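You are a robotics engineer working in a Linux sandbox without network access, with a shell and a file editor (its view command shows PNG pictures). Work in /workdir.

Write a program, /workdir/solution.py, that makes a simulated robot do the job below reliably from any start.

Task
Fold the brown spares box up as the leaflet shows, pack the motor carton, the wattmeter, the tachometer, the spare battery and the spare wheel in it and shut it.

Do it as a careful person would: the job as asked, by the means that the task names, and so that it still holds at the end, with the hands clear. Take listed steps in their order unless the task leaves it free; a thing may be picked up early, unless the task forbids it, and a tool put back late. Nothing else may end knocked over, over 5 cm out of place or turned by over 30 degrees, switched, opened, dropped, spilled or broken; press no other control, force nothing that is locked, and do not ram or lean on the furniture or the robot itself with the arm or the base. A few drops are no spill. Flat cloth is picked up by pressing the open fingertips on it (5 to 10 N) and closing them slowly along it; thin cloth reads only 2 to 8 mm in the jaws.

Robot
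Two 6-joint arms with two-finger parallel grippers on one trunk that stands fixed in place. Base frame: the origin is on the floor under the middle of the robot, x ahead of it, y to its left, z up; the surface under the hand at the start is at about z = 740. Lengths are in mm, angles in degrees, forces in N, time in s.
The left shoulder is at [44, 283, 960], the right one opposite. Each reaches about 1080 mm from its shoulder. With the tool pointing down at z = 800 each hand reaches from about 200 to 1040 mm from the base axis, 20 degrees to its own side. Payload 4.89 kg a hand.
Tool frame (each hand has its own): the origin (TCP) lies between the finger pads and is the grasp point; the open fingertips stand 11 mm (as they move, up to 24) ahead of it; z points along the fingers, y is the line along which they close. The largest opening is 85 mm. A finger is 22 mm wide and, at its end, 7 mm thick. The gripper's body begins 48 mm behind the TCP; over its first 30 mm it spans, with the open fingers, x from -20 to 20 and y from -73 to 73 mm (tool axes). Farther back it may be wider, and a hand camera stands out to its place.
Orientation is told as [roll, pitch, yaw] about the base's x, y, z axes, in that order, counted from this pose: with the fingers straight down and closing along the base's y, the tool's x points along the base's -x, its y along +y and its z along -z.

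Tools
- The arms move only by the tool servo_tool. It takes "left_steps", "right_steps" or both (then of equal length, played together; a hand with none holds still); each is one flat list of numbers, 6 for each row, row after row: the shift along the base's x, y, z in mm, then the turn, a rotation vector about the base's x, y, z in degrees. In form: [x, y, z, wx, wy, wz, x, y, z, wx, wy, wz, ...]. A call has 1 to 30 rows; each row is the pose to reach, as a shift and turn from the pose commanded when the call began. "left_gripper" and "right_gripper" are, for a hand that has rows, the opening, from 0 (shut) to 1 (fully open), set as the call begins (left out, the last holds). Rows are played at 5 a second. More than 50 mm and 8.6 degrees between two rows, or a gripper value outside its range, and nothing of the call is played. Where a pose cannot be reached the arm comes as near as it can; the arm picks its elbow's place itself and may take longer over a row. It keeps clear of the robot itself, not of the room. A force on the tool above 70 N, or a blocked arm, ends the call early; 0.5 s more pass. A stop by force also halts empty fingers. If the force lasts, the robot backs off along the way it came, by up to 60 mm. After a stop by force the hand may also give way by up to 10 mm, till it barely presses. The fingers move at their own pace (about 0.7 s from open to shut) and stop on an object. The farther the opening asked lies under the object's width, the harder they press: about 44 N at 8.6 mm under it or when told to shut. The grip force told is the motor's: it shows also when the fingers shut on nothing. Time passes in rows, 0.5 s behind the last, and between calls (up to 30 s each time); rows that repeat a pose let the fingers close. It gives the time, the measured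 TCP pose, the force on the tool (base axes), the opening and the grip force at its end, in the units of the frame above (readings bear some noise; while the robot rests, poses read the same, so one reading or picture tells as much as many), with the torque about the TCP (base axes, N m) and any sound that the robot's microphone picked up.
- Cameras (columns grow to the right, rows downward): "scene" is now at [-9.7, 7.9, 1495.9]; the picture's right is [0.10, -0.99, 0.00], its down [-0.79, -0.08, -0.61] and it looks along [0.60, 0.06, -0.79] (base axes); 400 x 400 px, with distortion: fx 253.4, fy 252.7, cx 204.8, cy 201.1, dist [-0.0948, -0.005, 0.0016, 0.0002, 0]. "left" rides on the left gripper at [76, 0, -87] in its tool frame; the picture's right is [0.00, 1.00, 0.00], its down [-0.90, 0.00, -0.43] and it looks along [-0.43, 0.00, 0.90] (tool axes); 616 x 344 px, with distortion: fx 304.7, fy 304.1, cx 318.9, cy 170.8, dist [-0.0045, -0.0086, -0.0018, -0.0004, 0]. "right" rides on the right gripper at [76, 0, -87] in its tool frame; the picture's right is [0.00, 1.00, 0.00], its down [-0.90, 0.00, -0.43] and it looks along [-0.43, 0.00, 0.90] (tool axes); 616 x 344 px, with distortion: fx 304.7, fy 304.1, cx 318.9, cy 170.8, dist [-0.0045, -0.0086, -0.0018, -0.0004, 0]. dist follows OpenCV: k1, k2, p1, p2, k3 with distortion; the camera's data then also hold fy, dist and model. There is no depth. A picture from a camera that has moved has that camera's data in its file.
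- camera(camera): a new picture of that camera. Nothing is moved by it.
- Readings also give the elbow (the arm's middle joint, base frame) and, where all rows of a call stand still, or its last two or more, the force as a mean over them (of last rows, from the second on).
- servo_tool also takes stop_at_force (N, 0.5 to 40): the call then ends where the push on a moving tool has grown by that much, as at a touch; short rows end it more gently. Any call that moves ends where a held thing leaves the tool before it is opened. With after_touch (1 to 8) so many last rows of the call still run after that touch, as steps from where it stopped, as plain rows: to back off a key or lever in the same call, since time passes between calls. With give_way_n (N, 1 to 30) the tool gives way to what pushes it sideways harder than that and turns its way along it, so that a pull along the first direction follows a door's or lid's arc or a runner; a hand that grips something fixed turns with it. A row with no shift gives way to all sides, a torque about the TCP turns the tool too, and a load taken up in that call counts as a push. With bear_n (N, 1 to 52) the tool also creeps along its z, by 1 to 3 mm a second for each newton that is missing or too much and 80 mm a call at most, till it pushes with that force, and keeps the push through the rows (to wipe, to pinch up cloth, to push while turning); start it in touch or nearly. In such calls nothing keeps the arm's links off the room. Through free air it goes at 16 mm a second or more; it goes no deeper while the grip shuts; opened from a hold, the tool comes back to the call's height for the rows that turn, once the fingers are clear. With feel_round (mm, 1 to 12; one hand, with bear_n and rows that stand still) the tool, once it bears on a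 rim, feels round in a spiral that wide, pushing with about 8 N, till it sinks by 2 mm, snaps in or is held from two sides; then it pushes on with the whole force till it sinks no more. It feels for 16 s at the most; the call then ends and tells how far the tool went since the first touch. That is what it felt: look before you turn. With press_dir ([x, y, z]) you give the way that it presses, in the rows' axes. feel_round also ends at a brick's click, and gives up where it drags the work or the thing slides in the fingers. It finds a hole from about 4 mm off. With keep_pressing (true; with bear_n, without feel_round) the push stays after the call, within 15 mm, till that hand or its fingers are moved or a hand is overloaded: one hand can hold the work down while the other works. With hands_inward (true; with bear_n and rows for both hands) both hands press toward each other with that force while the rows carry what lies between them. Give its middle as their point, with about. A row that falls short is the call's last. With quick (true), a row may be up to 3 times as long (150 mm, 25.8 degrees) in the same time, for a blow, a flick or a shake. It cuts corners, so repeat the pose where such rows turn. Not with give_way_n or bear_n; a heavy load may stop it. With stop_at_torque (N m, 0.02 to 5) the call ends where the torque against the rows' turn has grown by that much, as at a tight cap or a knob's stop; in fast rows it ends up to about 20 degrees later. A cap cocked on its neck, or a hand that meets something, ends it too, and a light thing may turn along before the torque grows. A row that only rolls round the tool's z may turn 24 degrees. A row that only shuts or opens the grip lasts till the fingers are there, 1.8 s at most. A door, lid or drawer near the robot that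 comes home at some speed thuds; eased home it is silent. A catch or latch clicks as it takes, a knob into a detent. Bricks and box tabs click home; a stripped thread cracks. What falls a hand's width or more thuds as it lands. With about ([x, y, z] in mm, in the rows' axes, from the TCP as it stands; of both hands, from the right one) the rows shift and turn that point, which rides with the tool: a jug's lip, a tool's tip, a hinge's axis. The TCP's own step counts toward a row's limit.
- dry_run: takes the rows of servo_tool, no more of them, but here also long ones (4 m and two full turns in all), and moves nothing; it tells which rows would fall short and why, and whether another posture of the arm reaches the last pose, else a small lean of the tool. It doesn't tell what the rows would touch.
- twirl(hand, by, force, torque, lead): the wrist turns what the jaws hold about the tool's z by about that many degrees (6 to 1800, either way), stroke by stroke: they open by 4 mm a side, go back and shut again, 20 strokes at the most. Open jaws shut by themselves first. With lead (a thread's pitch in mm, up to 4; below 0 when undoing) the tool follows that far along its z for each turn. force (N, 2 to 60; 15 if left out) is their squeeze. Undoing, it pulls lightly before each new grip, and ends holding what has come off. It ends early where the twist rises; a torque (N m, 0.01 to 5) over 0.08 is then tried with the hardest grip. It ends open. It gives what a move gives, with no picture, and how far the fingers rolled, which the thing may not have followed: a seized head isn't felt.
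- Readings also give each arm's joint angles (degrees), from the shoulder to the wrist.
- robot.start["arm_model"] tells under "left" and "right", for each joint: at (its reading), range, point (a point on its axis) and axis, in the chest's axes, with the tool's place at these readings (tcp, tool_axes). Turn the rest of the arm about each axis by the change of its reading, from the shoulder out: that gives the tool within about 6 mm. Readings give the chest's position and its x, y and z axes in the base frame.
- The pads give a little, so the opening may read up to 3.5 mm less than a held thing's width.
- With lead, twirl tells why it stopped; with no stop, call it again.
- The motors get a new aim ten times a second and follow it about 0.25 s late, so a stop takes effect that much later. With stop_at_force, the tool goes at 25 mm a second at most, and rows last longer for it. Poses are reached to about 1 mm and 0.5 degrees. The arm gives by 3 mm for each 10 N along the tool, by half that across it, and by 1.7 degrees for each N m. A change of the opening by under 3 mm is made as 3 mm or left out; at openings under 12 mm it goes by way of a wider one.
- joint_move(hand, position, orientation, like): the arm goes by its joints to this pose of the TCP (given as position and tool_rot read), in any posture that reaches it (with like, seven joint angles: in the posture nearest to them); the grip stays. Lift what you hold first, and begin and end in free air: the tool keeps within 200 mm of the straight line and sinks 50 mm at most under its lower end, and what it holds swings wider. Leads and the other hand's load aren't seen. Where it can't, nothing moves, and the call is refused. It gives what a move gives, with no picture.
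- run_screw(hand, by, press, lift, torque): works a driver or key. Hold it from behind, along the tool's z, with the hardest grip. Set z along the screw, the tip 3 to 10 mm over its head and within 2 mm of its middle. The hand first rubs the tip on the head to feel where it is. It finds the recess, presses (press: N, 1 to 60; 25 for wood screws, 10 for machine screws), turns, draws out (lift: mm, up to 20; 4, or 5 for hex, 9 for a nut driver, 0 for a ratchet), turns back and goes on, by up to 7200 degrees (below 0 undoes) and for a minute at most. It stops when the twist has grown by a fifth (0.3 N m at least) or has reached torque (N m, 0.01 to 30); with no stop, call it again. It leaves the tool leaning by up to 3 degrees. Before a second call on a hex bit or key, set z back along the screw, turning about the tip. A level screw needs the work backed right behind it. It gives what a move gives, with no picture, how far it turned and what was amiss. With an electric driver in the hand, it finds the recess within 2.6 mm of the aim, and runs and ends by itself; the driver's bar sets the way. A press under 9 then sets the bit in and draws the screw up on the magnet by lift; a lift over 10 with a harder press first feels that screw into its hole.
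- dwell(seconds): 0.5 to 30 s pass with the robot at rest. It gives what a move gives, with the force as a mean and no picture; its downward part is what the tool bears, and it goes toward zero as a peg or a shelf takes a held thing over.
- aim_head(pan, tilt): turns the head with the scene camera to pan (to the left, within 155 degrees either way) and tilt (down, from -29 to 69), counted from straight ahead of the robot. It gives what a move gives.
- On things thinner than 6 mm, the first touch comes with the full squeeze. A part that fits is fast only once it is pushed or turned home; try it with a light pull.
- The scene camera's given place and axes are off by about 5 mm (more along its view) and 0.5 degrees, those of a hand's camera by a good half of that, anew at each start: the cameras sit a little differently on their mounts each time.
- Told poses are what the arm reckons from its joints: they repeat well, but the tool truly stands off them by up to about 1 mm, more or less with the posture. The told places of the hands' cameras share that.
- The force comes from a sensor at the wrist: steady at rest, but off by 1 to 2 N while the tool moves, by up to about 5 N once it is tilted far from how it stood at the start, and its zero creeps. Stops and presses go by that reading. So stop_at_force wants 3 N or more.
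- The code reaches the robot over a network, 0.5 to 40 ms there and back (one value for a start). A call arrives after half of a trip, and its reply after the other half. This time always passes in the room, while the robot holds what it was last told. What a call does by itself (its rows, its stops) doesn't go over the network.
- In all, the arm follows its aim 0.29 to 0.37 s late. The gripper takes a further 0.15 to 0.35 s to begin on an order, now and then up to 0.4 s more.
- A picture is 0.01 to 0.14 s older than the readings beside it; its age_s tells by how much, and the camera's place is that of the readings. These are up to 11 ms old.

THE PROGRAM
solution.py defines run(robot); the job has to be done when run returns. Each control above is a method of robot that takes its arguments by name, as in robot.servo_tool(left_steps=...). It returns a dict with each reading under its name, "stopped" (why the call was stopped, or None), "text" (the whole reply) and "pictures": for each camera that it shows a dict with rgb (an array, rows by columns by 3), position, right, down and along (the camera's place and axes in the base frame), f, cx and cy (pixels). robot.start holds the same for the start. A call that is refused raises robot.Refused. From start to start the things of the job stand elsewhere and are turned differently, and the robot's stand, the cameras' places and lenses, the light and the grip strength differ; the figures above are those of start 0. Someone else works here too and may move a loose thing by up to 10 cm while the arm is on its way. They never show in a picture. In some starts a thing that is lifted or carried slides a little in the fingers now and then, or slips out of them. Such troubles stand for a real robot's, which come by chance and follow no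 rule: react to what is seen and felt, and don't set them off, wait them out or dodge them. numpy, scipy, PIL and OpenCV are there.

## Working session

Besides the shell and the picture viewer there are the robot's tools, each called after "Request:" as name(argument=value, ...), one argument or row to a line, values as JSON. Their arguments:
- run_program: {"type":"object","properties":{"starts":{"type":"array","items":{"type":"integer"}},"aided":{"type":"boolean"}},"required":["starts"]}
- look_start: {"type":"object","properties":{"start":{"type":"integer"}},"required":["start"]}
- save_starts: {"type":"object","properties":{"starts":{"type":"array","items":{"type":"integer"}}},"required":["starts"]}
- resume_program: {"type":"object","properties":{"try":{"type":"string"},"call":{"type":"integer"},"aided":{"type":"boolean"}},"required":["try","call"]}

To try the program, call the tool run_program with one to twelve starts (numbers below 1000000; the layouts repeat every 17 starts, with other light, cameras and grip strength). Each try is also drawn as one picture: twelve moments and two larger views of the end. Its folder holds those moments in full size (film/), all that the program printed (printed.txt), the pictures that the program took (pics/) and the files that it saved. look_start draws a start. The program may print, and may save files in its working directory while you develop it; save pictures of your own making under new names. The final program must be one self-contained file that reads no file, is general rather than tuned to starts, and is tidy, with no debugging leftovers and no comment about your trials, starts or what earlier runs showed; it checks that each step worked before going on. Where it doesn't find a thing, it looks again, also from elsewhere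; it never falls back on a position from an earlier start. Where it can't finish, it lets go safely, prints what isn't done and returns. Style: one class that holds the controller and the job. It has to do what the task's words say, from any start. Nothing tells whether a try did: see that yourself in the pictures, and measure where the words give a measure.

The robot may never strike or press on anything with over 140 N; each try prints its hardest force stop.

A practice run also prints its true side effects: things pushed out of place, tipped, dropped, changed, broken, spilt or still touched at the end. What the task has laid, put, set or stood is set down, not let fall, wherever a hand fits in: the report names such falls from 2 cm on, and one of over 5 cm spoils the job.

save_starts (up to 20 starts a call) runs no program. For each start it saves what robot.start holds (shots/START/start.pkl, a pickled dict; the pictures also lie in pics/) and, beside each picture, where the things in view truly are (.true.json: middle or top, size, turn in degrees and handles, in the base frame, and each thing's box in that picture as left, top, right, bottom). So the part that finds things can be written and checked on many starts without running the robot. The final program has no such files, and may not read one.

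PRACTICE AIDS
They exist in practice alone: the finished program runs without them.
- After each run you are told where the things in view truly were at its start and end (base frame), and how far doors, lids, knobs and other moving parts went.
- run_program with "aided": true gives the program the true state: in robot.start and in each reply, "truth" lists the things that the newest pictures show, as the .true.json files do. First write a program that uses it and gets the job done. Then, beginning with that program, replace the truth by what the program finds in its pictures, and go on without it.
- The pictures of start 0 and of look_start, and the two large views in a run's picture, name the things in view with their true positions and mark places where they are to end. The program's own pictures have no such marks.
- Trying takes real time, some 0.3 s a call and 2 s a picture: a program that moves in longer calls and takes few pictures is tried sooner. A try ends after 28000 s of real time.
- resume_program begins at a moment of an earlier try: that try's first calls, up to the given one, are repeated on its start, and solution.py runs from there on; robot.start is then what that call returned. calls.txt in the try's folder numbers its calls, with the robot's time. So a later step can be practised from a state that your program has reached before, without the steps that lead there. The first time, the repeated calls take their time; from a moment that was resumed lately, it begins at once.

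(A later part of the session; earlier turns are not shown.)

```bash
cd /workdir && sed -n 800,1150p sol/core.py
```

```text
        R = turn(Z * 4) @ turn(-1.5 * out) @ self.edge_tool(out, camera)
        return holding(crease + out * (length + gap) + 10 * Z, R, vec(-camera * PAD, 0, finger_end(opening)))

    def lift_edge(self, hand, crease, out, length, camera, top, push, opening=60, gap=7):
        """Raises a flat panel: one finger presses on its edge and lifts it by friction, the other goes under."""
        R0 = self.edge_tool(out, camera)
        span = opening + 7
        first, second = (vec(-camera * PAD, -camera * s * span / 2, finger_end(opening)) for s in (1, -1))

        def axes(yaw, roll):
            return turn(Z * yaw) @ turn(out * roll) @ R0

        tip, R = self.over_edge(crease, out, length, camera, opening, gap)
        self.move(hand, [(tip, R)])
        edge = self.to_world(crease + out * length + np.cross(Z, out) * span / 2)
        self.move(hand, [(tip - 2 * out - 16 * Z, R)], step=2, stop_at_force=3)
        height = (self.aim(hand)[0] + R @ first)[2]
        if height > 2.2:
            raise RuntimeError("the finger came down on something")
        if height < -2 and self.board_margin(edge) > -12:       # it went down beside the board, so it steps onto its rim
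            self.move(hand, [(tip - inward * out - down * Z, R) for inward, down in ((2, 7.5), (6, 7.5), (6, 9))], hold=1)
        if gap > 7:
            self.move(hand, [(self.aim(hand)[0] - (gap - 7) * out, R)], step=6, hold=1)
        self.stay(hand, hold=10, bear_n=push, press_dir=(turn(Z * self.place[2]) @ -out).tolist())
        start = self.aim(hand)[0] + R @ first
        if (start - crease) @ out > length + 5:
            raise RuntimeError("the finger met something short of the edge")
        if (start - crease) @ out < length - 9:
            return      # the panel stood ajar, so the finger is behind it already

        def arc(a):
            return start + length * (out * (cos(a) - 1) + Z * sin(a))

        rise = 8.5
        over, roll = np.degrees(np.arcsin(rise / length)), np.degrees(rise / span) - 1.5
        path = [holding(arc(over * k) - 0.7 * k * out, axes(4, (roll + 1.5) * k - 1.5), first)
                for k in np.linspace(0, 1, 7)[1:]]
        path += [holding(arc(over) - 0.7 * out, axes(yaw, roll), first) for yaw in (3, 2, 1, 0, -0.5)]
        under = path[-1][0] + path[-1][1] @ second
        path += [holding(under, axes(yaw, roll), second) for yaw in (-2, -4, -6)]

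        def carry(a0, a1):
            return [holding(under + arc(a) - arc(over), axes(-6, roll), second) for a in np.linspace(a0, a1, 7)[1:]]

        self.move(hand, path + carry(over, min(22, top)), hold=1)
        if self.force(hand) @ out < 2.5:
            raise RuntimeError("the edge slipped off the finger")
        if top > 22:
            self.move(hand, carry(22, top))

    def overfold_poses(self, crease, out, length, camera, angles):
        """The fingers' flanks push the panel's outer face to these angles."""
        R, flank, r = self.edge_tool(out, camera), vec(-camera * PAD, 0, finger_end(60)), 0.72 * length
        points = [out * (length * cos(a) + 1.5) + Z * min(length * sin(a) - 8, r) if a <= 90 else
                  out * (r * cos(a) + 1.5 * sin(a)) + Z * (r * sin(a) + 1.5 - 1.5 * cos(a)) for a in angles]
        return [holding(crease + p, R, flank) for p in points]

    def hold_for(self, worker, work, opening, spot, region, force, sweep=(), lean=20):
        """Brings the worker to the first of its poses and the other hand down on the card."""
        box = np.concatenate([self.box_balls()] + [self.box_balls(**state) for state in sweep])
        pose = self.plan_pin(OTHER[worker], spot, region, self.hand_balls(worker, work, opening), box, lean)
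        self.travel(worker, work[0], opening)
        self.pin(OTHER[worker], pose, force)
        self.confirm(worker)

    def fold_panel(self, name, along, length, camera, most, rest, spot, region, force, tries):
        """Stands up a side, a wing or the flap. It is folded too far and held, as it springs back."""
        crease, out = self.crease(name)
        crease = crease + along * V
        self.survey("right")
        arc = self.overfold_poses(crease, out, length, camera, np.linspace(55, most, 12))
        work = [self.over_edge(crease, out, length, camera)] + arc[::2] + arc[-1:]
        sweep = [{name: a} for a in (45, 90, 125, most)]
        self.hold_for("right", work, 60, spot, region, force, sweep, lean=25 if "side" in name else 20)
        self.lift_edge("right", crease, out, length, camera, 45, 11 + 1.5 * tries)
        self.move("right", arc, hold=25)
        self.move("right", self.overfold_poses(crease, out, length, camera, np.linspace(most, 50, 6)[1:]))
        self.angles[name] = rest
        self.shift("right", 8 * out)
        self.unpin()
        for ear in PANELS:
            if PANELS[ear][0] == name:
                self.angles[ear], self.slack[ear] = -10, 5
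        self.check_folded("right", {name: rest}, -60 if "side" in name else -290)

    def fold_side(self, name, tries):
        near = name == "near side"
        spot = vec(35 if near else -30, 65, CARD)
        region = ((0, 70) if near else (-70, 0), (20, 85))
        self.fold_panel(name, -25, 54, 1 if near else -1, 152, 85, spot, region, 28, tries)

    @staticmethod
    def ear_poses(su, sv, angles):
        poses = []
        for a in angles:
            along, behind = sv * V * cos(a) - su * U * sin(a), su * U * cos(a) + sv * V * sin(a)
            standoff = PAD * abs(behind[0]) + 9 * abs(behind[1]) + 1.5
            poses.append((vec(su * 96, sv * 94.5, 22) + 41 * along + standoff * behind, DOWN))
        return poses

    def fold_ear(self, name, tries):
        su, sv = (-1 if "near" in name else 1), (1 if "front" in name else -1)
        arc = self.ear_poses(su, sv, np.linspace(0, 150, 14))
        work = [(arc[0][0] + su * 24 * U, DOWN)] + arc[::3]
        hand = min(HANDS[::sv], key=lambda h: max(self.strain(h, work), 4))
        self.survey(self.scout if hand == "left" else hand)
        spot = vec(0, -65 if hand == "left" else 30, CARD)
        self.hold_for(hand, work + [(tip + 65 * Z, R) for tip, R in work], 0, spot, ((-50, 60), (-70, 70)), 20)
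        self.move(hand, arc, step=12, hold=15)
        self.move(hand, self.ear_poses(su, sv, np.linspace(150, 50, 6)[1:]), step=20)
        self.angles[name] = 83
        self.shift(hand, 75 * Z)
        self.unpin()
        self.check_folded(self.scout if hand == "left" else hand, {name: 83}, 90 * sv)

    @staticmethod
    def roll_poses(way):
        """Pushing the front wall up, kinking its top inward, and turning about the finger that stays on it."""
        R = tool(-90)
        up = [holding(vec(0, v, z), R, vec(-PAD, 0, finger_end(44)))
              for v, z in ((175, 72), (150, 88), (125, 96), (98, 98), (85, 96))]
        kink = [holding(vec(0, v, z), R, vec(-PAD, 0, finger_end(54)))
                for v, z in ((85, 96), (72, 90), (60, 80), (53, 70), (49, 62))]
        inner = vec(0, -27 * way, finger_end(54))
        a, b = kink[-1][0] + R @ inner, vec(-33 * way, 49, 62)
        swing = [holding(a + (b - a) * k, tool(90 * k * way - 90), inner) for k in np.linspace(0, 1, 13)[1:]]
        return up, kink, swing

    @staticmethod
    def astride(way, inner, outer, z):
        """The pose and opening that put the fingers' inner faces at these v, inside and outside the front wall."""
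        opening = outer - inner
        return holding(vec(-33 * way, (inner + outer) / 2, z), tool(90 * way - 90), Z * finger_end(opening)), opening

    @staticmethod
    def press_pose(way, pitch, z, u=-30):
        """The fingers astride the double wall, pitched along it so that the palm bears on its top."""
        return holding(vec(u * way, 92.3, z), tool(90 * way - 90, 0, pitch * way), vec(-PAD, 0, 0))

    def easier_way(self):
        """+1 if the hand had better turn its camera to the near side for the front wall, -1 for the far side."""
        return min((1, -1), key=lambda way: max(self.strain(
            "left", [self.press_pose(way, 0, 10), self.press_pose(way, PITCH, 30)]), -25))

    def fold_front_wall(self, tries):
        hand = "left"
        crease, out = self.crease("front wall")
        self.survey(self.scout)
        way = self.easier_way()
        up, kink, swing = self.roll_poses(way)
        gather = [holding(vec(-33 * way, v, z), tool(90 * way - 90, -lean), vec(0, way * 27, finger_end(54)))
                  for v, z, lean in ((190, 30, 42), (125, 30, 42), (102, 36, 35), (100, 45, 0))]
        creased = self.angles["front wall"] > 25
        work = gather if creased else [self.over_edge(crease, out, 112.5, 1, 44)] + up[::2] + kink[::2] + swing[::3]
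        pressing = [self.astride(way, 55, 100, 35)[0], self.press_pose(way, 23, 16), self.press_pose(way, PITCH, 10)]
        self.hold_for(hand, work + pressing, 54, vec(0, -50, CARD), ((-40, 70), (-80, -20)), 25)
        if creased:
            self.move(hand, gather, step=8)
        else:
            self.stay(hand, 44)
            self.lift_edge(hand, crease, out, 112.5, 1, 45, 8 + 1.5 * tries, opening=44)
            self.move(hand, up, step=12)
            self.move(hand, kink, 54, step=6, hold=1)
            if self.force(hand)[2] < 2.5:
                raise RuntimeError("the front wall did not come up")
            self.angles.update({"front wall": 89.5, "wall top": 85, "inner wall": 95})
            self.move(hand, swing)
        self.roll_in(hand, way, 16 if creased else 0)
        self.lock_tabs(hand, way)
        for name, angle in (("near side", 89), ("far side", 89), ("near front ear", 90), ("far front ear", 90)):
            self.angles[name] = angle
            self.slack.pop(name, None)
        self.move(hand, [self.press_pose(way, 20, 65), self.press_pose(way, 0, 85)])
        self.shift(hand, 10 * Z)
        self.unpin()

    def roll_in(self, hand, way, first_slope, radius=38):
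        """The inner finger follows the inner wall down its arc. The ears hold it up for a while, then give way."""
        for slope in range(first_slope, 81, 8):
            reached = np.degrees(np.arcsin(np.clip((57 - self.tip(hand)[2]) / radius, -1, 1)))
            ahead = min(slope, reached + 22)
            z = max(57 - radius * sin(slope) + 1.5 * cos(slope), self.tip(hand)[2] - 22)
            outer = np.interp(slope, (8, 30), (108, 99.5))
            pose, opening = self.astride(way, 90.5 - radius * cos(ahead) - 1.5 * sin(ahead), outer, z)
            self.move(hand, [pose], opening, step=4, hold=1)
        if self.opening(hand) > 45:
            self.stay(hand, 75)
            raise RuntimeError("the inner wall did not roll in")

    def lock_tabs(self, hand, way):
        """A light pinch brings the tabs over their slots, the palm presses them in, and a loose grip seats them."""
        self.clicks = 0
        self.move(hand, [self.press_pose(way, 0, 12), self.press_pose(way, 0, 16)], 11, hold=1)
        for u, pinch in ((-30, 6), (-10, 7), (-45, 5), (-20, 3)):
            self.move(hand, [self.press_pose(way, PITCH - 7, z, u) for z in (16, 7)], hold=2)
            for opening, force in ((pinch, 46), (14.5, 36)):
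                self.stay(hand, opening, hold=4)
                for z in range(2, -24, -5):
                    self.move(hand, [self.press_pose(way, PITCH, z, u)], step=4, spin=2, hold=1)
                    if self.force(hand)[2] > force:
                        break
                self.move(hand, [self.press_pose(way, PITCH, 8, u)], step=8)
            self.move(hand, [self.press_pose(way, PITCH, 24, u)], hold=1)
            if self.clicks >= 2:
                self.move(hand, [self.press_pose(way, PITCH, 30, u)], 40, hold=3)
                return
        raise RuntimeError("the tabs did not click home")

    def under_lid(self, angle, lean, overlap, length):
        """The fingers' flanks under the lid's far edge, with the lid and the back wall at this angle."""
        edge = self.crease("back wall")[0] + length * (Z * sin(angle) - V * cos(angle))
        return holding(edge, tool(-90, lean), vec(PAD, 0, finger_end(60) - overlap))

    def raise_lid(self, length, most, seconds, gap, spot, region, tries):
        """Lifts the lid by its far edge, carries it up with the back wall, and lets it sink back gently."""
        crease, out = self.crease("back wall")
        self.survey("right")
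        start = np.degrees(29 / length)
        under = [self.under_lid(start + a, lean, overlap, length - 1.5)
                 for a, lean, overlap in ((1, 15, 11), (2, 30, 12), (3, 50, 13), (5, 50, 22))]
        arc = [self.under_lid(a, lean, 28, length - 1.5) for a, lean in (
            (20, 50), (30, 50), (40, 50), (50, 45), (60, 38), (70, 30), (80, 25), (90, 20), (most, 18))]
        work = [self.over_edge(crease, out, length, -1, gap=gap)] + arc[::2]
        self.hold_for("right", work, 60, spot, region, 25, [{"back_wall": a} for a in (60, 80, most + 3)])
        self.lift_edge("right", crease, out, length, -1, start, 8.5 + 1.5 * tries, gap=gap)
        self.move("right", under, step=10)
        self.move("right", arc, step=25, hold=int(5 * seconds))
        pic = self.picture("right")
        ground = self.project(pic, self.to_world(np.array(list(itertools.product(
            range(-70, 71, 10), range(-320, -189, 10), [0])), float)))
        raised = self.sample(pic["green"], ground).sum() > self.sample(pic["card"], ground).sum()
        self.move("right", arc[-2::-1], step=25)
        self.move("right", [(vec(0, -length - 115, 75), tool(-90, 22))], step=25)
        if not raised:
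            raise RuntimeError("the lid did not come up")
        self.unpin()

    def fold_back_wall(self, tries):
        self.raise_lid(281.5, 100, 1, 7, vec(0, -25, CARD), ((-30, 60), (-40, 30)), tries)
        self.angles.update({"back wall": 30, "lid": 4})
        self.slack.update({"back wall": 10, "lid": 5})

    def lay_lid_back(self, tries):
        """The wings and the flap can only be creased against the board."""
        crease = self.crease("back wall")[0]
        arc = [(crease + vec(0, 10 * sin(a) - 205 * cos(a), 205 * sin(a) + CARD), tool(0, 20 * (1 - a / 70)))
               for a in range(70, -1, -10)]
        work = self.hand_balls("right", arc, 0)
        pose = self.plan_pin("left", vec(0, -25, CARD), ((-30, 60), (-40, 30)), work, self.box_balls())
        self.travel("right", arc[0], 0)
        self.pin("left", pose, 20)
        self.move("right", arc, step=25, hold=15)
        self.angles.update({"back wall": 1, "lid": 1.5})
        self.slack.update({"back wall": 1, "lid": 1.5})
        self.shift("right", vec(0, -15, 110))
        self.unpin()

    def fold_wing(self, name, tries):
        near = name == "near wing"
        spot = vec(10 if near else -10, -195, CARD)
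        region = ((-15, 45) if near else (-55, 15), (-215, -180))
        self.fold_panel(name, -268, 45, 1 if near else -1, 163, 94, spot, region, 33, tries)

    def fold_flap(self, tries):
        """The flap is left short of square, so that it bears on the front wall and keeps the lid shut."""
        self.fold_panel("flap", 0, 45, 1, 117, 68, vec(0, -235, CARD), ((-45, 45), (-245, -205)), 33, tries)

    def stand_lid_up(self, tries):
        self.raise_lid(237, 96, 4, 28, vec(0, -25, CARD), ((-30, 60), (-40, 30)), tries)
        self.angles.update({"back wall": 35, "lid": 7})
        self.slack.update({"back wall": 10, "lid": 5})
        self.survey(self.scout, TRAY_VIEWS)

    # ------------------------------------------------------------------ moving the box on the board

    def spare_outline(self, name):
        x, y, yaw = self.spares[name]
        marks = np.array(list(itertools.product((-1, -0.5, 0, 0.5, 1), (-1, 0, 1), [0])))
        return vec(x, y, self.board_z) + (marks * SPARES[name][3] / 2) @ turn(Z * yaw).T

    def zone_gap(self, points, place, zones):
        """How far each world point lies outside these zones of the box, there and on its way there."""
        gaps = []
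        for share, count in ((1, None), (0.75, 2), (0.5, 2), (0.25, 2)):
            u, v, _ = self.to_box(points, self.place + (place - self.place) * share).T
            gaps += [np.maximum.reduce([abs(u) - width, back - v, v - front]) for width, back, front in zones[:count]]
        return np.min(gaps, 0)

    def in_the_way(self, place, zones):
        return [name for name in self.spares
                if not self.is_inside(name) and self.zone_gap(self.spare_outline(name), place, zones).min() < 0]

    def trouble_at(self, place, needs):
        """How hard it would be for each hand to take its poses with the box at this place."""
        cost, spin = 0, turn(Z * (place[2] - self.place[2]))
        for hand, poses in needs.items():
            tips, axes = map(np.array, zip(*poses))
            poses = list(zip(self.to_box(self.to_world(tips, place)), spin @ axes))
            strains, room = self.strains(hand, poses), self.room_gap(self.hand_balls(hand, poses, 60))
            cost += (np.maximum(strains + 25, 0) ** 2).sum() + 1000 * (max(strains.max() - 4, 0) + max(4 - room, 0))
        for width, ends, weight in ((92, (-97, 97), 0.3), (110, (-350, -150), 10)):
            corners = np.array([(u, v, 0) for u in (-width, width) for v in ends])
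            cost += weight * max(-self.board_margin(self.to_world(corners, place)).min(), 0) ** 2
        wing = self.board_margin(self.to_world(vec(-133, -268, 0), place))
        cost += 500 * (-15 < wing < 5)                  # an edge flush with the board's is hard to catch
        return cost + (((place - self.place) * vec(1, 1, 20)) ** 2).sum() / 50

    def best_place(self, needs, zones):
        """The place on the board from which each hand reaches its poses with ease and few spares are in the way."""
        middle, half = self.board
        places = [vec(*self.to_world(vec(a, b, 0), middle)[:2], middle[2] + yaw) for yaw in (0, 9, 18, 27)
                  for a in np.arange(54 - half[0], 31, 12) for b in np.arange(390 - half[1], half[1] - 110, 15)]
        best = self.place
        least = self.trouble_at(best, needs) + 3000 * len(self.in_the_way(best, zones)) - 300
        for cost, place in sorted(((self.trouble_at(place, needs), place) for place in places), key=lambda item: item[0]):
            if cost < least:
                cost += 3000 * len(self.in_the_way(place, zones))
                if cost < least:
                    best, least = place, cost
        return best

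    def make_way(self, needs, zones):
        """Moves the box to where the next steps can be done; the first two zones are its own outline."""
        self.station = needs, zones
        for name in SPARES:
            if name not in self.spares:
                self.look_for(name)
        place = self.best_place(needs, zones)
        for name in self.in_the_way(place, zones):
            self.set_aside(name, place, zones)
        if self.in_the_way(place, zones):
            raise RuntimeError("a spare is still in the way")
        if place is not self.place:
            self.slide_box(place)

    def set_aside(self, name, place, zones):
        """Lays a spare on a free part of the board, well clear of the box's way to this place."""
        middle, half = self.board
        spots = self.to_world(np.array(list(itertools.product(
            np.arange(60 - half[0], half[0] - 50, 10), np.arange(48 - half[1], half[1] - 48, 10), [0]))), middle)
        others = np.concatenate([self.spare_outline(other) for other in self.spares if other != name] + [[self.lamp]])
        free = np.minimum.reduce([self.zone_gap(spots, place, zones), cdist(spots, others).min(1) - 25,
                                  self.zone_gap(spots, self.place, zones[:2])])
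        hand, (grip_height, pitch) = self.scout, self.pick_spare(name)
        R = pitched(middle[2] - self.place[2] - 90, pitch)
        tips = self.to_box(spots)
        strains = self.strains(hand, [(tip, R) for tip in tips])
        tip = tips[np.argmax(np.minimum(free, 55) - np.maximum(strains, 0) + np.linalg.norm(spots[:, :2] - place[:2], axis=1) / 50)]
        self.carry(name, (tip + (grip_height + 76) * Z, R))
        if self.lower(hand, tip + grip_height * Z, R) > 10:
            raise RuntimeError(f"the {name} found no room")
```

```bash
cd /workdir && sed -n 1150,1500p sol/core.py
```

```text
            raise RuntimeError(f"the {name} found no room")
        self.let_go(hand)
        self.note_spares(self.picture(hand))
        self.seek_spare(name)

    def slide_box(self, place):
        """Takes the box by its near side and slides it over the board."""
        self.survey("right")
        R = tool(90)
        self.travel("right", (vec(-93, -25, 80), R), 50)
        self.confirm("right")
        if self.move("right", [(vec(-93, -25, 24), R)], step=8, stop_at_force=8):
            raise RuntimeError("the fingers did not get astride the side")
        self.move("right", [(vec(-91.5, -25, 24), R)], 0, hold=4)
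        if not 1 < self.opening("right") < 9:
            self.stay("right", 40)
            raise RuntimeError("the side was not gripped")
        self.place = place
        self.make_room("right", [(vec(-91.5, -25, z), R) for z in (24, 100)], 40)
        self.move("right", [(vec(-91.5, -25, 24), R)], step=15, spin=2, hold=1)
        self.stay("right", 40)
        self.shift("right", 70 * Z)

    def pin_need(self, point, lean):
        way = unit((self.to_box(self.shoulder["left"]) - point) * vec(1, 1, 0))
        return point, tool(0, -way[1] * lean, way[0] * lean)

    def make_way_for_far_side(self, tries):
        """The far side is folded where the box lies if it can be, as the box may overhang the board afterwards."""
        pose = vec(165, -25, 5), DOWN
        if (self.strain("right", [pose]) > -20 or not self.can_take("right", pose)
                or self.in_the_way(self.place, [(185, -90, 40)])):
            self.make_way_for_walls(tries)

    def make_way_for_walls(self, tries):
        way = self.easier_way()
        needs = {"right": [(vec(165, -25, 5), DOWN), (vec(133, -135, 22), DOWN), (vec(-133, -135, 22), DOWN),
                           (vec(0, -397, 5), tool(-90))],
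                 "left": [(vec(0, 230, 5), tool(-90)), self.roll_poses(way)[1][2], self.press_pose(way, 0, 60),
                          self.press_pose(way, PITCH, 30), self.pin_need(vec(0, -25, 5), 20)]}
        needs[self.scout].append((vec(120, 125, 22), DOWN))
        self.make_way(needs, [(150, -380, 160), (96, 0, 216), (45, 0, 250), (165, 0, 160)])

    def make_way_for_lid(self, tries):
        needs = {"right": [(vec(152, -268, 5), DOWN), (vec(-152, -268, 5), DOWN), (vec(0, -397, 5), tool(90)),
                           (vec(0, -397, 5), tool(-90)), (vec(0, -370, 12), tool(-90, 50))],
                 "left": [self.pin_need(vec(0, -215, 5), 18 if self.scout == "left" else 45),
                          self.tuck_pose(84, 59, 8), self.tuck_pose(100, 18, 32), self.tuck_pose(125, 62, 20)]}
        needs[self.scout].append((vec(35, -49, 5), tool(-90)))
        self.make_way(needs, [(100, -380, 106), (140, -330, -150), (170, -420, -150)])

    # ------------------------------------------------------------------ packing

    def spare_in_box(self, name):
        x, y, yaw = self.spares[name]
        return self.to_box(vec(x, y, self.board_z)), yaw - self.place[2]

    def is_inside(self, name):
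        return name in self.spares and (np.abs(self.spare_in_box(name)[0][:2]) < 90).all()

    def look_for(self, name):
        """Looks for a spare over the spares' end of the board, in the box, and then over all of the board."""
        middle, _ = self.board
        spots = [self.to_box(self.to_world(vec(u, v, 220), middle))
                 for u, v in ((0, 300), (110, 300), (-90, 370), (30, 450), (0, -330), (0, 120), (0, -100), (120, 120))]
        for tip in spots[:1] + [vec(0, 80, 220)] + spots[1:]:
            able = [hand for hand in (self.scout, OTHER[self.scout]) if self.can_take(hand, (tip, tool(-90)))]
            if able and name in self.note_spares(self.picture_from(able[0], tip, -90)):
                return True
        return False

    def seek_spare(self, name):
        if name not in self.spares and not self.look_for(name):
            self.tumbled.add(name)
            raise RuntimeError(f"the {name} is not to be seen")

    def grasp_pose(self, name, z):
        """The pose and pitch for taking a spare: the fingers close across it, and the arm leans if it has to."""
        middle, yaw = self.spare_in_box(name)
        length, width, _ = SPARES[name][3]
        others = [self.box_balls()]
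        for other in self.spares.keys() - {name}:
            centre, way = self.spare_in_box(other)
            a, b, _ = SPARES[other][3]
            others.append([np.r_[centre + turn(Z * way) @ U * k * (a - b) / 2 + 10 * Z, b / 2] for k in (-1, 0, 1)])
        others = np.concatenate(others)
        twists = np.arange(-90, 91, 30) if length == width else wrap(yaw + vec(45, 225)) - 45
        twists = twists[abs(twists + 30 * SIDE_OF[self.scout]) < 150]

        def pose(twist, pitch, roll, height):
            lift = height + PAD * sin(pitch) + (width / 2 + 5) * abs(sin(roll))
            R = pitched(twist, pitch) @ turn(U * roll)
            return holding(middle + Z * (lift + 9), R, 9 * Z / R[2, 2])

        def cost(choice):
            twist, pitch, roll = choice
            poses = [pose(*choice, height) for height in (4, 45, 85)]
            balls = self.hand_balls(self.scout, poses, width + 14)
            return (10 * max(self.strain(self.scout, poses) + 5, 0) + 20 * max(4 - self.gap(balls, others), 0)
                    + 10 * max(12 - self.room_gap(balls), 0) + pitch * 2 + roll ** 2 / 2 + abs(twist + 45) / 10)

        choice = min(itertools.product(twists, range(0, 41, 8), range(-15, 16, 5)), key=cost)
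        return pose(*choice, z), choice[1]

    def hover_over(self, name):
        """Brings the hand over the spare and looks again, till two looks agree."""
        self.seek_spare(name)
        for _ in range(4):
            self.travel(self.scout, self.grasp_pose(name, 85)[0], FULL)
            last = self.spares.pop(name)
            self.note_spares(self.picture(self.scout))
            self.seek_spare(name)
            if np.linalg.norm((self.spares[name] - last)[:2]) < 20:
                return
        raise RuntimeError(f"the {name} does not keep its place")

    def pick_spare(self, name):
        """Returns how high the hand's tip is over the spare's underside, and the hand's pitch."""
        hand, (_, width, height) = self.scout, SPARES[name][3]
        self.hover_over(name)
        floor = self.floor_under(vec(*self.spares[name][:2], 0)) - self.board_z
        (tip, R), pitch = self.grasp_pose(name, floor + 4)
        self.make_room(hand, [(tip, R)], FULL)
        self.travel(hand, (vec(*tip[:2], 80), R), width + 20, height=80)
        self.move(hand, [(tip + Z * (height + 6), R)], step=15)
        if self.move(hand, [(tip, R)], step=5, stop_at_force=7):
            if self.tip(hand)[2] - tip[2] > 5 + max(-floor, 0):
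                raise RuntimeError(f"a finger came down on the {name}")
            self.shift(hand, 3 * Z)
        self.stay(hand, 0, hold=5)
        if min(abs(self.opening(hand) - side + 1) for side in (width, height)) > 5.5:
            self.stay(hand, max(width, self.opening(hand)) + 10)
            raise RuntimeError(f"the {name} was not gripped squarely")
        self.carrying = self.aim(hand)
        del self.spares[name]
        return self.tip(hand)[2] - floor, pitch

    def carry(self, name, pose):
        if self.travel(self.scout, pose, height=pose[0][2]) or self.opening(self.scout) < 12:
            self.carrying = None
            self.tumbled.add(name)
            raise RuntimeError(f"the {name} slipped from the fingers")

    def lower(self, hand, tip, R):
        """Lowers what the hand holds to this pose or till it rests. Tells how far above the pose that is."""
        self.move(hand, [(tip + 14 * Z, R)], step=12, stop_at_force=10)
        for _ in range(2):
            if not self.move(hand, [(tip - 5 * Z, R)], step=3, stop_at_force=6) or self.tip(hand)[2] < tip[2] + 3:
                break
        return self.tip(hand)[2] - tip[2]

    def let_go(self, hand):
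        self.carrying = None
        self.stay(hand, self.opening(hand) + 7)
        self.shift(hand, (85 - self.tip(hand)[2]) * Z)

    def pack_spare(self, name, tries):
        *_, (_, width, height), berth, way = SPARES[name]
        berth = vec(*berth, 0)
        self.seek_spare(name)
        self.draw_from_walls(name)
        if self.is_inside(name):        # it slipped from the fingers over the box
            return
        hand, (grip_height, pitch) = self.scout, self.pick_spare(name)
        twist = 180 - way if pitch and berth @ tool(-way)[:, 0] < 0 else -way     # a pitched hand leans over the tray
        R, along = pitched(twist, pitch), tool(twist)[:, 0]
        clearance = 76 if grip_height < 8 else 86
        above = Z * (grip_height + clearance)
        self.carry(name, (berth + above, R))
        pic = self.picture(hand)
        seen = self.find_spare(pic, name, self.board_z + clearance)
        off_centre = 0 if seen is None else (self.to_box(vec(*seen[:2], 0)) - berth) @ along
        self.fit_box([pic], 1, reaches=(5, 3))
        if not self.borne_out(pic, 15):
            self.survey(hand, TRAY_VIEWS)
        headroom = RIM - 2 * CARD - (width + height - self.opening(hand))
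        for share in (1, 0.8, 0.5):
            tip = berth * share - along * off_centre * (abs(off_centre) > 4)
            self.carry(name, (tip + above, R))
            if self.lower(hand, tip + Z * (CARD + grip_height), R) < min(headroom, 27):
                break
        else:
            raise RuntimeError(f"the {name} found no room")
        self.let_go(hand)
        if self.lies_outside(name):
            raise RuntimeError(f"the {name} is not in the box")

    def look_into_tray(self, names):
        for name in names:
            self.spares.pop(name, None)
        for view in TRAY_VIEWS:
            self.note_spares(self.survey(self.scout, [view] + TRAY_VIEWS))
            if all(name in self.spares for name in names):
                return

    def lies_outside(self, name):
        """A spare that was set down in the box and is seen neither there nor elsewhere is hidden by another."""
        if name not in self.spares:
            self.look_into_tray([name])
        return (name in self.spares or self.look_for(name)) and not self.is_inside(name)

    def wall_gap(self, name):
        """How far a spare in the box lies from where the wings and the flap go down."""
        middle, yaw = self.spare_in_box(name)
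        length, width, _ = SPARES[name][3]
        reach = np.abs(turn(Z * yaw)) @ vec(length, width, 0) / 2 if length > width else width / 2
        return 82 - max((abs(middle) + reach)[0], (middle + reach)[1])

    def draw_from_walls(self, name):
        """A fingertip on its top draws a spare in the box toward the middle, till it is clear of the walls."""
        gap = 7 if name in self.tumbled else -1
        for _ in range(3):
            if not self.is_inside(name) or self.wall_gap(name) >= gap:
                return
            hand, middle, height = self.scout, self.spare_in_box(name)[0], SPARES[name][3][2]
            middle = np.clip(middle, -72, 72)
            way = -unit(middle) * min(gap + 10 - self.wall_gap(name), np.linalg.norm(middle))
            self.travel(hand, (middle + 70 * Z, tool(-90)), 0)
            self.move(hand, [(middle + Z * height, tool(-90))], step=4, stop_at_force=4)
            self.move(hand, [(self.aim(hand)[0] + way, tool(-90))], step=3, bear_n=6, press_dir=[0, 0, -1])
            self.shift(hand, (85 - self.tip(hand)[2]) * Z)
            self.look_into_tray([name])

    def spread_meters(self, tries):
        """Pushes the two meters to the sides, which opens a berth between them. Without it the battery lies on top."""
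        hand, R = self.scout, tool(-90)
        self.travel(hand, (vec(0, -49, 34), R), 0)
        if not self.move(hand, [(vec(0, -49, 9), R)], step=5, stop_at_force=7):
            self.move(hand, [(vec(u, -49, 9), R) for u in (-24.5, 24.5, 0)], step=8)
        self.shift(hand, 70 * Z)

    def check_packing(self, tries):
        self.look_into_tray(SPARES)
        for name in SPARES:
            if self.lies_outside(name):
                self.pack_spare(name, tries)
            self.draw_from_walls(name)

    # ------------------------------------------------------------------ shutting

    @staticmethod
    def on_lid(angle):
        """The leaning fingers on the lid's outer face, with the lid this far from shut."""
        point = vec(0, -96.5, RIM) + V * (150 * cos(angle) - 1.5 * sin(angle)) + Z * (150 * sin(angle) + 1.5 * cos(angle))
        return holding(point, tool(-90, 45), vec(PAD if angle > 45 else -PAD, 0, 0))

    @staticmethod
    def tuck_pose(v, z, lean):
        return holding(vec(0, v, z), tool(-90, -lean), vec(-PAD, 0, 0))

    def shut_lid(self, tries):
        """The right hand brings the lid over; the left stops the box from sliding and tucks the flap in."""
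        if not tries:
            self.survey(self.scout, TRAY_VIEWS)

        arc = [self.under_lid(a, lean, 25, 237) for a, lean in (
            (12, 50), (20, 50), (35, 50), (50, 50), (60, 48), (70, 45), (80, 45), (90, 45), (100, 45))]
        self.travel("left", self.tuck_pose(100, 18, 32), 0)
        self.travel("right", (vec(0, -362, 12), arc[0][1]), 0)
        self.move("right", [(vec(0, -320, 12), arc[0][1])], step=15)
        self.move("right", arc, step=25)
        self.move("right", [self.on_lid(a) for a in (70, 60, 50, 40, 30, 20)], step=12, hold=2)
        self.move("left", [self.tuck_pose(*p) for p in ((120, 60, 20), (115, 59, 8), (84, 59, 8))], step=8, hold=2)
        self.move("right", [self.on_lid(a) for a in (15, 12, 9)], step=4, hold=1)
        self.move("left", [self.tuck_pose(125, 62, 20)], step=15)
        self.move("right", [self.on_lid(a) for a in (4, 0, -1.5)], step=3, hold=25)
        blocked = self.force("right")[2] > 12
        self.shift("right", 60 * Z)
        if blocked:
            raise RuntimeError("something keeps the lid from going down")
        self.angles.update({"back wall": 88, "lid": 92, "flap": 86, "near back ear": 90, "far back ear": 90})
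        self.slack = {"back wall": 2, "lid": 5}
        self.survey("right", [(vec(0, 10, 140), 90), (vec(-60, 0, 200), 0)])
        if self.angles["back wall"] + self.angles["lid"] < 176:
            raise RuntimeError("the lid has not stayed shut")

    # ------------------------------------------------------------------ the job

    def lift_clear(self, hand):
        self.take_stock(hand)
        if self.tip(hand)[2] < 100:
            self.shift(hand, (110 - self.tip(hand)[2]) * Z)

    def put_back(self, hand):
        if self.carrying:
            tip, R = self.carrying
            self.travel(hand, (tip + 90 * Z, R), height=110)
            self.lower(hand, tip, R)
            self.let_go(hand)

    def withdraw(self):
        """Takes both hands up and off the work and puts back what is still held."""
        worker, holder = sorted(HANDS, key=lambda hand: hand == self.pinning)
        self.pinning = None
        for action, hand in ((self.lift_clear, worker), (self.lift_clear, holder), (self.put_back, self.scout)):
            try:
                action(hand)
            except (RuntimeError, self.robot.Refused) as trouble:
                print(f"Withdrawing: {trouble}.")

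    def attempt(self, what, step, *args):
        for tries in range(4):
            try:
                if tries > 1 and self.station:      # the box may have been moved out of reach
                    self.survey("right")
                    self.make_way(*self.station)
                step(*args, tries)
                return True
            except Exception as trouble:
                print(f"Trying to {what}: {trouble}.")
                self.withdraw()
        return False

    def steps(self):
        return [
            ("find the blank", lambda tries: self.study_bench()),
            ("look for the lamp", self.find_lamp),
            ("fold the near side", self.fold_side, "near side"),
            ("make way for the far side", self.make_way_for_far_side),
            ("fold the far side", self.fold_side, "far side"),
            ("make way for the walls", self.make_way_for_walls),
            ("learn the left camera", self.learn_left_camera),
            *[(f"fold the {name}", self.fold_ear, name) for name in PANELS if name.endswith("ear")],
            ("fold and lock the front wall", self.fold_front_wall),
            ("make way for the lid", self.make_way_for_lid),
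            ("fold the back wall", self.fold_back_wall),
            ("lay the lid back", self.lay_lid_back),
            ("fold the near wing", self.fold_wing, "near wing"),
            ("fold the far wing", self.fold_wing, "far wing"),
            ("fold the flap", self.fold_flap),
            ("stand the lid up", self.stand_lid_up),
            ("pack the motor carton", self.pack_spare, "motor carton"),
            ("pack the wattmeter", self.pack_spare, "wattmeter"),
            ("pack the tachometer", self.pack_spare, "tachometer"),
            ("spread the meters", self.spread_meters),
            ("pack the spare battery", self.pack_spare, "spare battery"),
            ("pack the spare wheel", self.pack_spare, "spare wheel"),
            ("check the packing", self.check_packing),
            ("shut the lid", self.shut_lid),
        ]

    def run(self):
        steps = self.steps()
        while steps and self.attempt(*steps[0]):
            steps.pop(0)
        self.withdraw()
        print(f"Not done: {', '.join(step[0] for step in steps)}." if steps else "The box is folded, packed and shut.")


def run(robot):
    BoxPacker(robot).run()
```

```bash
cd /workdir && ls runs | tail -12 && ls runs/054_start107 && ls runs/054_start107/pics | tail -30 && cat dev/offline.py && cat dev/lg.sh && cat dev/wrap.py && cat dev/mk.py
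```

```text
050_start15
050_start16
050_start8
051_start16
052_start1
053_start1
054_start102
054_start105
054_start107
054_start109
054_start115
054_start118
calls.txt
film
film.png
log.txt
pics
printed.txt
solution.py
state00.pkl
state01.pkl
state02.pkl
state03.pkl
state04.pkl
state05.pkl
state06.pkl
state07.pkl
state08.pkl
state09.pkl
state10.pkl
state11.pkl
state12.pkl
state13.pkl
state14.pkl
state15.pkl
state16.pkl
state17.pkl
state18.pkl
state19.pkl
state20.pkl
279_right.json
279_right.png
284_right.json
284_right.png
298_right.json
298_right.png
300_right.json
300_right.png
304_right.json
304_right.png
318_right.json
318_right.png
320_right.json
320_right.png
325_right.json
325_right.png
334_right.json
334_right.png
340_left.json
340_left.png
342_left.json
342_left.png
348_left.json
348_left.png
355_left.json
355_left.png
361_right.json
361_right.png
364_right.json
364_right.png
import sys,glob,time,pickle,json; sys.path[:0]=['/workdir/dev','/workdir/sol']
from util import loadpic
from core import *
np.set_printoptions(precision=1,suppress=True,linewidth=200)
class Fake:
    class Refused(Exception): pass
    def __init__(s,n): s.start=pickle.load(open(f'/workdir/shots/{n}/start.pkl','rb'))
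def truth(n):
    T={}
    for f in sorted(glob.glob(f'/workdir/shots/{n}/pics/*.true.json')):
        d=json.load(open(f))
        for t in (d if isinstance(d,list) else d.get('things',d.get('truth',[]))): T[t['name']]=t
    return T
def pic_of(b,f):
    cam=f.split('_')[-1][:-4]
    return b.picture(cam,{'pictures':{cam:loadpic(f)}})
#!/bin/bash
# lg.sh run step [from] [to] [drop-regex]
f=/workdir/runs/$1/log.txt
awk -v a="==== $2 " 'index($0,"====")==1{p=(index($0,a)==1)} p' $f | sed -E "s/stopped in row[^|]*left the tool[^|]*/LEFT /; s/stopped in row[^|]*/STOP /; s/tilt0 //; s/(${5:-ZZZ})=[-0-9]* ?//g" | cut -c1-210 | sed -n "${3:-1},${4:-200}p"


# ---------------- development wrapper
import pickle, base64, traceback, time
np.set_printoptions(precision=1, suppress=True, linewidth=220)
KEEP = ('shoulder', 'home', 'mount', 'board_z', 'board', 'place', 'angles', 'slack', 'spares', 'scout', 'lamp', 'pinning', 'station', 'tumbled')
SHORT = lambda n: ''.join(w[0] for w in n.replace('brown spares box ', '').split()).upper()
class Dev(BoxPacker):
    def __init__(s, robot):
        s.log = open('log.txt', 'w'); s.T = {}; s.first = 0
        if RESUME:
            st = pickle.loads(base64.b64decode(RESUME))
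            if 'arm_model' not in robot.start:
                robot.start['arm_model'] = {h: {'point': [[0, 0, 0]]} for h in HANDS}
        super().__init__(robot)
        if RESUME:
            s.first = st.pop('index'); s.__dict__.update(st)
    def say(s, *a): print(*a, file=s.log, flush=True)
    def truth(s, r):
        T = {t['name']: t for t in r.get('truth', []) or []}
        s.T.update(T); b = T.get('brown spares box')
        out = ''
        if b:
            out = 'err%s tilt%s ' % (vec(*(s.place[:2] - b['centre'][:2]), wrap(s.place[2] - b['yaw'] - 180)), b['tilt'])
        out += ' '.join('%s=%.0f' % (SHORT(n), t['now']) for n, t in sorted(T.items()) if 'now' in t and abs(t['now']) >= 0.5)
        return out
    def move(s, hand, path, opening=None, **k):
        try:
            return super().move(hand, path, opening, **k)
        finally:
            fr = traceback.extract_stack(limit=6)
            who = [f.name for f in fr if f.name not in ('move', 'stay', 'shift', 'travel')][-1]
            extra = [l[:110] for l in s.state['text'].split('\n') if not l.startswith(('time_s', 'left_', 'right_', 'chest', 'head', 'left joints', 'right joints', 'truth', 'stops so far', 'hardest press'))]
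            s.say('%3d %5.1f %-14s %s tip%s F%s o%.1f' % (s.robot._n, s.state['time_s'], who[:14], hand[0].upper(), s.tip(hand), s.force(hand), s.opening(hand)), *extra, '|', s.truth(s.state))
    def picture(s, camera, reply=None):
        s.last = reply or s.robot.camera(camera=camera)
        s.say('%3d PIC %s' % (s.robot._n, camera))
        return super().picture(camera, s.last)
    def fit_box(s, pics, *a, **k):
        super().fit_box(pics, *a, **k)
        s.say('    FIT', s.place, tuple(map(int, s.agreement(pics[0]))), ' '.join('%s=%.0f' % (SHORT(n), s.angles[n]) for n in s.slack), '|', s.truth(s.last))
    def note_spares(s, pic):
        f = super().note_spares(pic); s.truth(s.last)
        s.say('    SPARES', *['%s%s' % (m.split()[-1][:4], s.spare_in_box(m)[0][:2]) + ('e%s' % np.r_[p[:2] - s.T[m]['centre'][:2], wrap(p[2] - s.T[m]['yaw'], 180)] if m in s.T else '') for m, p in f.items()])
        return f
    def plan_pin(s, *a, **k):
        p = super().plan_pin(*a, **k); s.say('    PIN', a[0], p[0], tool_angles(p[1]), 'strain %.0f' % s.strain(a[0], [p])); return p
    def best_place(s, *a):
        p = super().best_place(*a); s.say('    PLACE', p, 'by', s.to_box(vec(*p[:2], 0))[:2], 'on board', s.to_box(vec(*p[:2], 0), s.board[0])[:2], round(p[2] - s.board[0][2]), s.in_the_way(p, a[1])); return p
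    def find_lamp(s, t):
        super().find_lamp(t); s.say('    LAMP', s.to_box(s.lamp, s.board[0]))
    def grasp_pose(s, name, z):
        r = super().grasp_pose(name, z); s.say('    GRASP', r[0][0], tool_angles(r[0][1]), 'room %.0f' % s.room_gap(s.hand_balls(s.scout, [r[0]], 60))); return r
    def steps(s):
        s.names = [x[0] for x in super().steps()]
        return super().steps()[s.first:LAST]
    def attempt(s, what, step, *args):
        i = s.names.index(what) if what in s.names else -1
        st = {k: getattr(s, k) for k in KEEP if hasattr(s, k)}; st['index'] = i
        pickle.dump((s.robot._n, st), open('state%02d.pkl' % i, 'wb'))
        s.say('==== %d %s (call %d)' % (i, what, s.robot._n))
        def logged(*a):
            try: return step(*a)
            except Exception as e:
                s.say('!!!!', repr(e)); raise
        return super().attempt(what, logged, *args)
def run(robot):
    d = Dev(robot)
    d.run()
    print('t=%.0f' % d.state['time_s'])
"""mk.py [last=N] [from=rundir:index] [final] -> solution.py"""
import sys,pickle,base64,glob
a=dict(x.split('=') if '=' in x else (x,1) for x in sys.argv[1:])
src=open('/workdir/sol/core.py').read()
if 'final' not in a:
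    res=''
    if 'from' in a:
        d,i=a['from'].split(':'); d=sorted(glob.glob(f'/workdir/runs/{d}*'))[0]
        n,st=pickle.load(open(glob.glob(f'{d}/**/state{int(i):02d}.pkl',recursive=True)[0],'rb'))
        res=base64.b64encode(pickle.dumps(st)).decode(); print('resume',d.split('/')[-1],'call',n)
    src+=f'\n\nRESUME = {res!r}\nLAST = {a.get("last")}\n'+open('/workdir/dev/wrap.py').read()
    if 'extra' in a: src+=open(a['extra']).read()
open('/workdir/solution.py','w').write(src)
```

```bash
cd /workdir && dev/lg.sh 054_start102 2 0 70
```

```text
sed: -e expression #1, char 5: invalid usage of line address 0
```

```bash
cd /workdir && dev/lg.sh 054_start102 2 1 70; dev/lg.sh 054_start107 19 1 60
```

```text
==== 2 fold the near side (call 28)
 29  57.5 picture_from   R tip[-60.5 -89.9 219.9] F[ 0.2 -0.5  0.1] o85.1 | err[-0.3  0.8  0.3] 
 30 PIC right
    FIT [ 603.4 -149.9    6.4] (196, 0)  | err[-0.6  1.1  0.4] 
    PIN left [35. 65.  6.] [  0. -25.  -0.] strain -229
 31  60.9 hold_for       R tip[-163.1  -24.9    5.3] F[ 0.5 -0.2  0.3] o60.5 | err[-0.6  1.1  0.4] 
 32  64.3 pin            L tip[35.2 64.9 12.7] F[-1.3  1.7 -0.8] o0.0 | err[-0.6  1.1  0.4] 
 33  66.1 pin            L tip[35.2 65.   3.6] F[-8.8  5.  27.4] o0.0 | err[-0.6  1.1  0.4] 
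 34 PIC right
    FIT [ 604.4 -150.5    6.6] (11, 0)  | err[0.4 0.5 0.6] 
 35  66.9 lift_edge      R tip[-164.   -26.1    5.1] F[ 0.1 -0.4  0.5] o60.5 | err[0.4 0.5 0.6] 
 36  70.7 lift_edge      R tip[-161.8  -26.4  -10.8] F[-2.1 -0.1  0.3] o60.5 STOP | err[-0.6  0.5  0.6] 
 37  72.1 lift_edge      R tip[-156.7  -25.9   -1.8] F[-1.9  0.2  3.3] o60.5 | err[-0.6  1.5  0.6] 
 38  74.9 lift_edge      R tip[-143.5  -26.    -2.5] F[-3.5 -1.   5.3] o60.8 | err[-0.6  1.5  0.6] 
 40  83.5 fold_panel     R tip[-69.7 -25.6  14. ] F[-0.  -0.2  0. ] o60.5 | err[-0.6  1.5  0.6] 
 41  85.1 fold_panel     R tip[-138.6  -25.3   26.8] F[ 0.4 -0.3  0.3] o60.5 | err[-0.6  1.5  0.6] 
 42  86.1 fold_panel     R tip[-147.5  -24.9   26.6] F[ 0.7 -0.1 -0.1] o60.5 | err[-0.6  1.5  0.6] 
 43  87.5 unpin          L tip[33.9 65.7 85.5] F[-1.8  1.7 -1.5] o0.0 | err[-0.6  1.5  0.6] 
 44  91.7 picture_from   R tip[  0.9 -60.1 219.5] F[-0.1 -0.4  0.1] o85.1 | err[-0.6  1.5  0.6] 
 45 PIC right
    FIT [ 604.3 -150.4    6.2] (85, 6) NFE=-12 NBE=-10 NS=84 | err[-0.7  1.6  0.2] 
!!!! RuntimeError('the near side does not stand')
 46  92.7 lift_clear     L tip[ 33.7  65.7 109.8] F[-1.5  0.9 -0.8] o0.0 | err[-0.7  1.6  0.2] 
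 47  97.4 picture_from   R tip[-60.4 -90.3 220.1] F[ 0.4  0.3 -0.1] o85.1 | err[-0.7  1.6  0.2] 
 48 PIC right
    FIT [ 604.5 -150.6    6.3] (171, 13) NFE=-12 NBE=-7 NS=84 | err[-0.5  1.4  0.3] 
    PIN left [35. 65.  6.] [  0. -25.  -0.] strain -228
 49 100.7 hold_for       R tip[-164.  -25.    6.] F[ 0.3 -0.6  0.3] o60.5 | err[-0.5  1.4  0.3] 
 50 102.5 pin            L tip[34.9 65.2 12.9] F[-1.3  1.3 -0.8] o0.0 | err[-0.5  1.4  0.3] 
 51 104.3 pin            L tip[34.7 65.2  3.7] F[-8.4  5.1 26.3] o0.0 | err[-0.5  1.4  0.3] 
 52 PIC right
    FIT [ 604.6 -150.7    6.3] (0, 0) NFE=-12 NBE=-7 NS=84 | err[-0.4  1.3  0.3] 
 53 105.2 lift_edge      R tip[-163.8  -26.     4.9] F[ 0.3 -0.5  0.4] o60.5 | err[-0.4  1.3  0.3] 
 54 107.6 lift_edge      R tip[-161.7  -26.1  -11.3] F[-0.4 -0.1  0.4] o60.5 | err[-0.4  1.3  0.3] 
 55 109.0 lift_edge      R tip[-157.4  -25.7   -4.6] F[-0.3 -1.   0.7] o60.5 | err[-0.4  1.3  0.3] 
 56 111.8 lift_edge      R tip[-155.8  -26.5   -4.5] F[-12.6  -2.2   2.6] o60.5 | err[-1.4  1.3  0.3] 
 57 116.6 lift_edge      R tip[-152.8  -25.3    9.8] F[-13.4  -2.4  -1.2] o59.9 | err[-3.4  1.3 -0.7] RS=20
 58 118.4 lift_edge      R tip[-139.   -23.7   29.9] F[-9.6  0.2  4.3] o60.8 | err[-3.4  1.3 -0.7] RS=48
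 60 127.2 fold_panel     R tip[-65.  -23.4  20.3] F[-5.1  1.   8.8] o59.6 | err[-3.4  1.3 -0.7] RBE=-28 RFE=-28 RS=146
 62 129.2 fold_panel     R tip[-138.7  -25.1   28.2] F[ 0.8 -0.1 -0.2] o58.5 | err[-3.4  1.3 -0.7] RBE=-12 RFE=-12 RS=85
 63 130.2 fold_panel     R tip[-147.   -25.1   28.4] F[ 0.7  0.  -0.1] o58.5 | err[-3.4  1.3 -0.7] RBE=-12 RFE=-12 RS=85
 64 131.6 unpin          L tip[35.  65.3 84.8] F[-1.   1.2 -1.2] o0.0 | err[-3.4  1.3 -0.7] RBE=-12 RFE=-12 RS=85
 65 135.6 picture_from   R tip[  0.6 -60.3 219.1] F[-0.2  0.2 -0.5] o85.1 | err[-3.4  1.3 -0.7] RFE=-12 RS=85
 66 PIC right
    FIT [ 607.6 -150.7    6.9] (151, 0) NFE=-13 NBE=-13 NS=86 | err[-0.4  1.3 -0.1] RFE=-12 RS=85
==== 19 pack the motor carton (call 294)
    GRASP [ 92.  327.9  94.5] [-91.1  40.   -4.9] room 13
295 672.5 hover_over     L tip[ 92.  328.1  95.2] F[-1.5  0.1  1.4] o85.1 | err[-0.9  2.2 -0.4] BW=36 FW=90 IW=94 LFE=90 LLW=96 L=3 LF=68 RLW=94 WT=85
296 PIC left
    SPARES cart[ 92.5 318.7]e[-0.3  1.2 -0.9] watt[268.8 515.1]e[267.3 195.5 -87.5] whee[109.6 496.5]e[188.9 274.9  89.7]
    GRASP [ 93.6 326.2  13.5] [-92.4  39.8  -5.8] room 43
297 674.8 pick_spare     L tip[ 93.6 326.3  79.2] F[-1.2  1.   1.6] o65.2 | err[-0.9  2.2 -0.4] BW=36 FW=90 IW=94 LFE=90 LLW=96 L=3 LF=68 RLW=94 WT=85
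298 676.1 pick_spare     L tip[ 93.6 326.   42.6] F[-0.9  0.4  2.3] o65.2 | err[-0.9  2.2 -0.4] BW=36 FW=90 IW=94 LFE=90 LLW=96 L=3 LF=68 RLW=94 WT=85
299 677.9 pick_spare     L tip[ 93.3 326.2  13.9] F[-1.1  0.2  1.7] o65.2 | err[-0.9  2.2 -0.4] BW=36 FW=90 IW=94 LFE=90 LLW=96 L=3 LF=68 RLW=94 WT=85
300 680.4 pick_spare     L tip[ 93.3 326.2  14.2] F[-1.1  0.3  1.6] o46.5 | err[-0.9  2.2 -0.4] BW=36 FW=90 IW=94 LFE=90 LLW=96 L=3 LF=68 RLW=94 WT=85
301 686.1 carry          L tip[-46.7  33.  100.9] F[-0.7  1.8  0.7] o46.5 | err[-0.9  2.2 -0.4] FW=90 IW=94 LFE=90 LS=89 L=3 LF=68 RFE=90 RS=89 WT=85
302 PIC left
    FIT [677.8  91.   -0.3] (50, 0) NBE=82 FBE=83 BW=34 L=5 NW=98 FW=101 F=69 | err[ 0.8  1.  -0.3] FW=90 IW=94 LFE=90 LS=89 L=3 LF=68 RFE=90 RS=89 WT=85
303 687.8 carry          L tip[-56.8  33.1  99.7] F[-0.4  1.4  1.2] o46.5 | err[ 0.8  1.  -0.3] FW=90 IW=94 LFE=90 L=3 LF=68 RBE=85 RFE=90 RS=89 WT=85
304 691.2 lower          L tip[-56.1  32.6  30.9] F[-0.8  1.7  1. ] o46.5 | err[ 0.8  1.  -0.3] FW=90 IW=94 LFE=90 LF=68 RBE=85 RFE=90 RS=89 WT=85
305 693.2 lower          L tip[-55.8  32.5  18.5] F[-0.8  1.2  2. ] o46.5 STOP | err[ 0.8  1.  -0.3] FW=90 IW=94 LFE=90 LF=68 RBE=85 RFE=90 RS=89 WT=85
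306 694.8 let_go         L tip[-55.8  32.4  18.6] F[-1.2  0.7  2.2] o53.5 | err[ 0.8 -2.   0.7] FW=90 IW=94 LFE=90 LF=68 RBE=85 RFE=90 RS=89 WT=85
307 696.1 let_go         L tip[-56.2  32.6  84.8] F[-0.6  1.4  1.2] o53.5 | err[ 0.8 -2.   0.7] FW=90 IW=94 LFE=90 L=3 LF=68 RBE=85 RFE=90 RS=89 WT=85
308 701.5 picture_from   L tip[ -0.1  70.7 170.5] F[-0.   0.1 -0.7] o85.1 | err[ 0.8 -2.   0.7] FW=90 IW=94 LFE=90 LLW=96 L=3 LF=68 RFE=90 RLW=94 WT=85
309 PIC left
    FIT [676.3  95.6  -0.6] (123, 0) NBE=82 FBE=83 BW=36 L=5 NW=98 FW=102 F=69 | err[-0.7  2.6  0.4] FW=90 IW=94 LFE=90 LLW=96 L=3 LF=68 RFE=90 RLW=94 WT=85
    SPARES cart[-48.4  30.9]e[-1.8  0.1  0.1]
```

View /workdir/runs/054_start107/pics/296_left.png

```text
The path /workdir/runs/054_start107/pics/296_left.png does not exist. Please provide a valid path.
```

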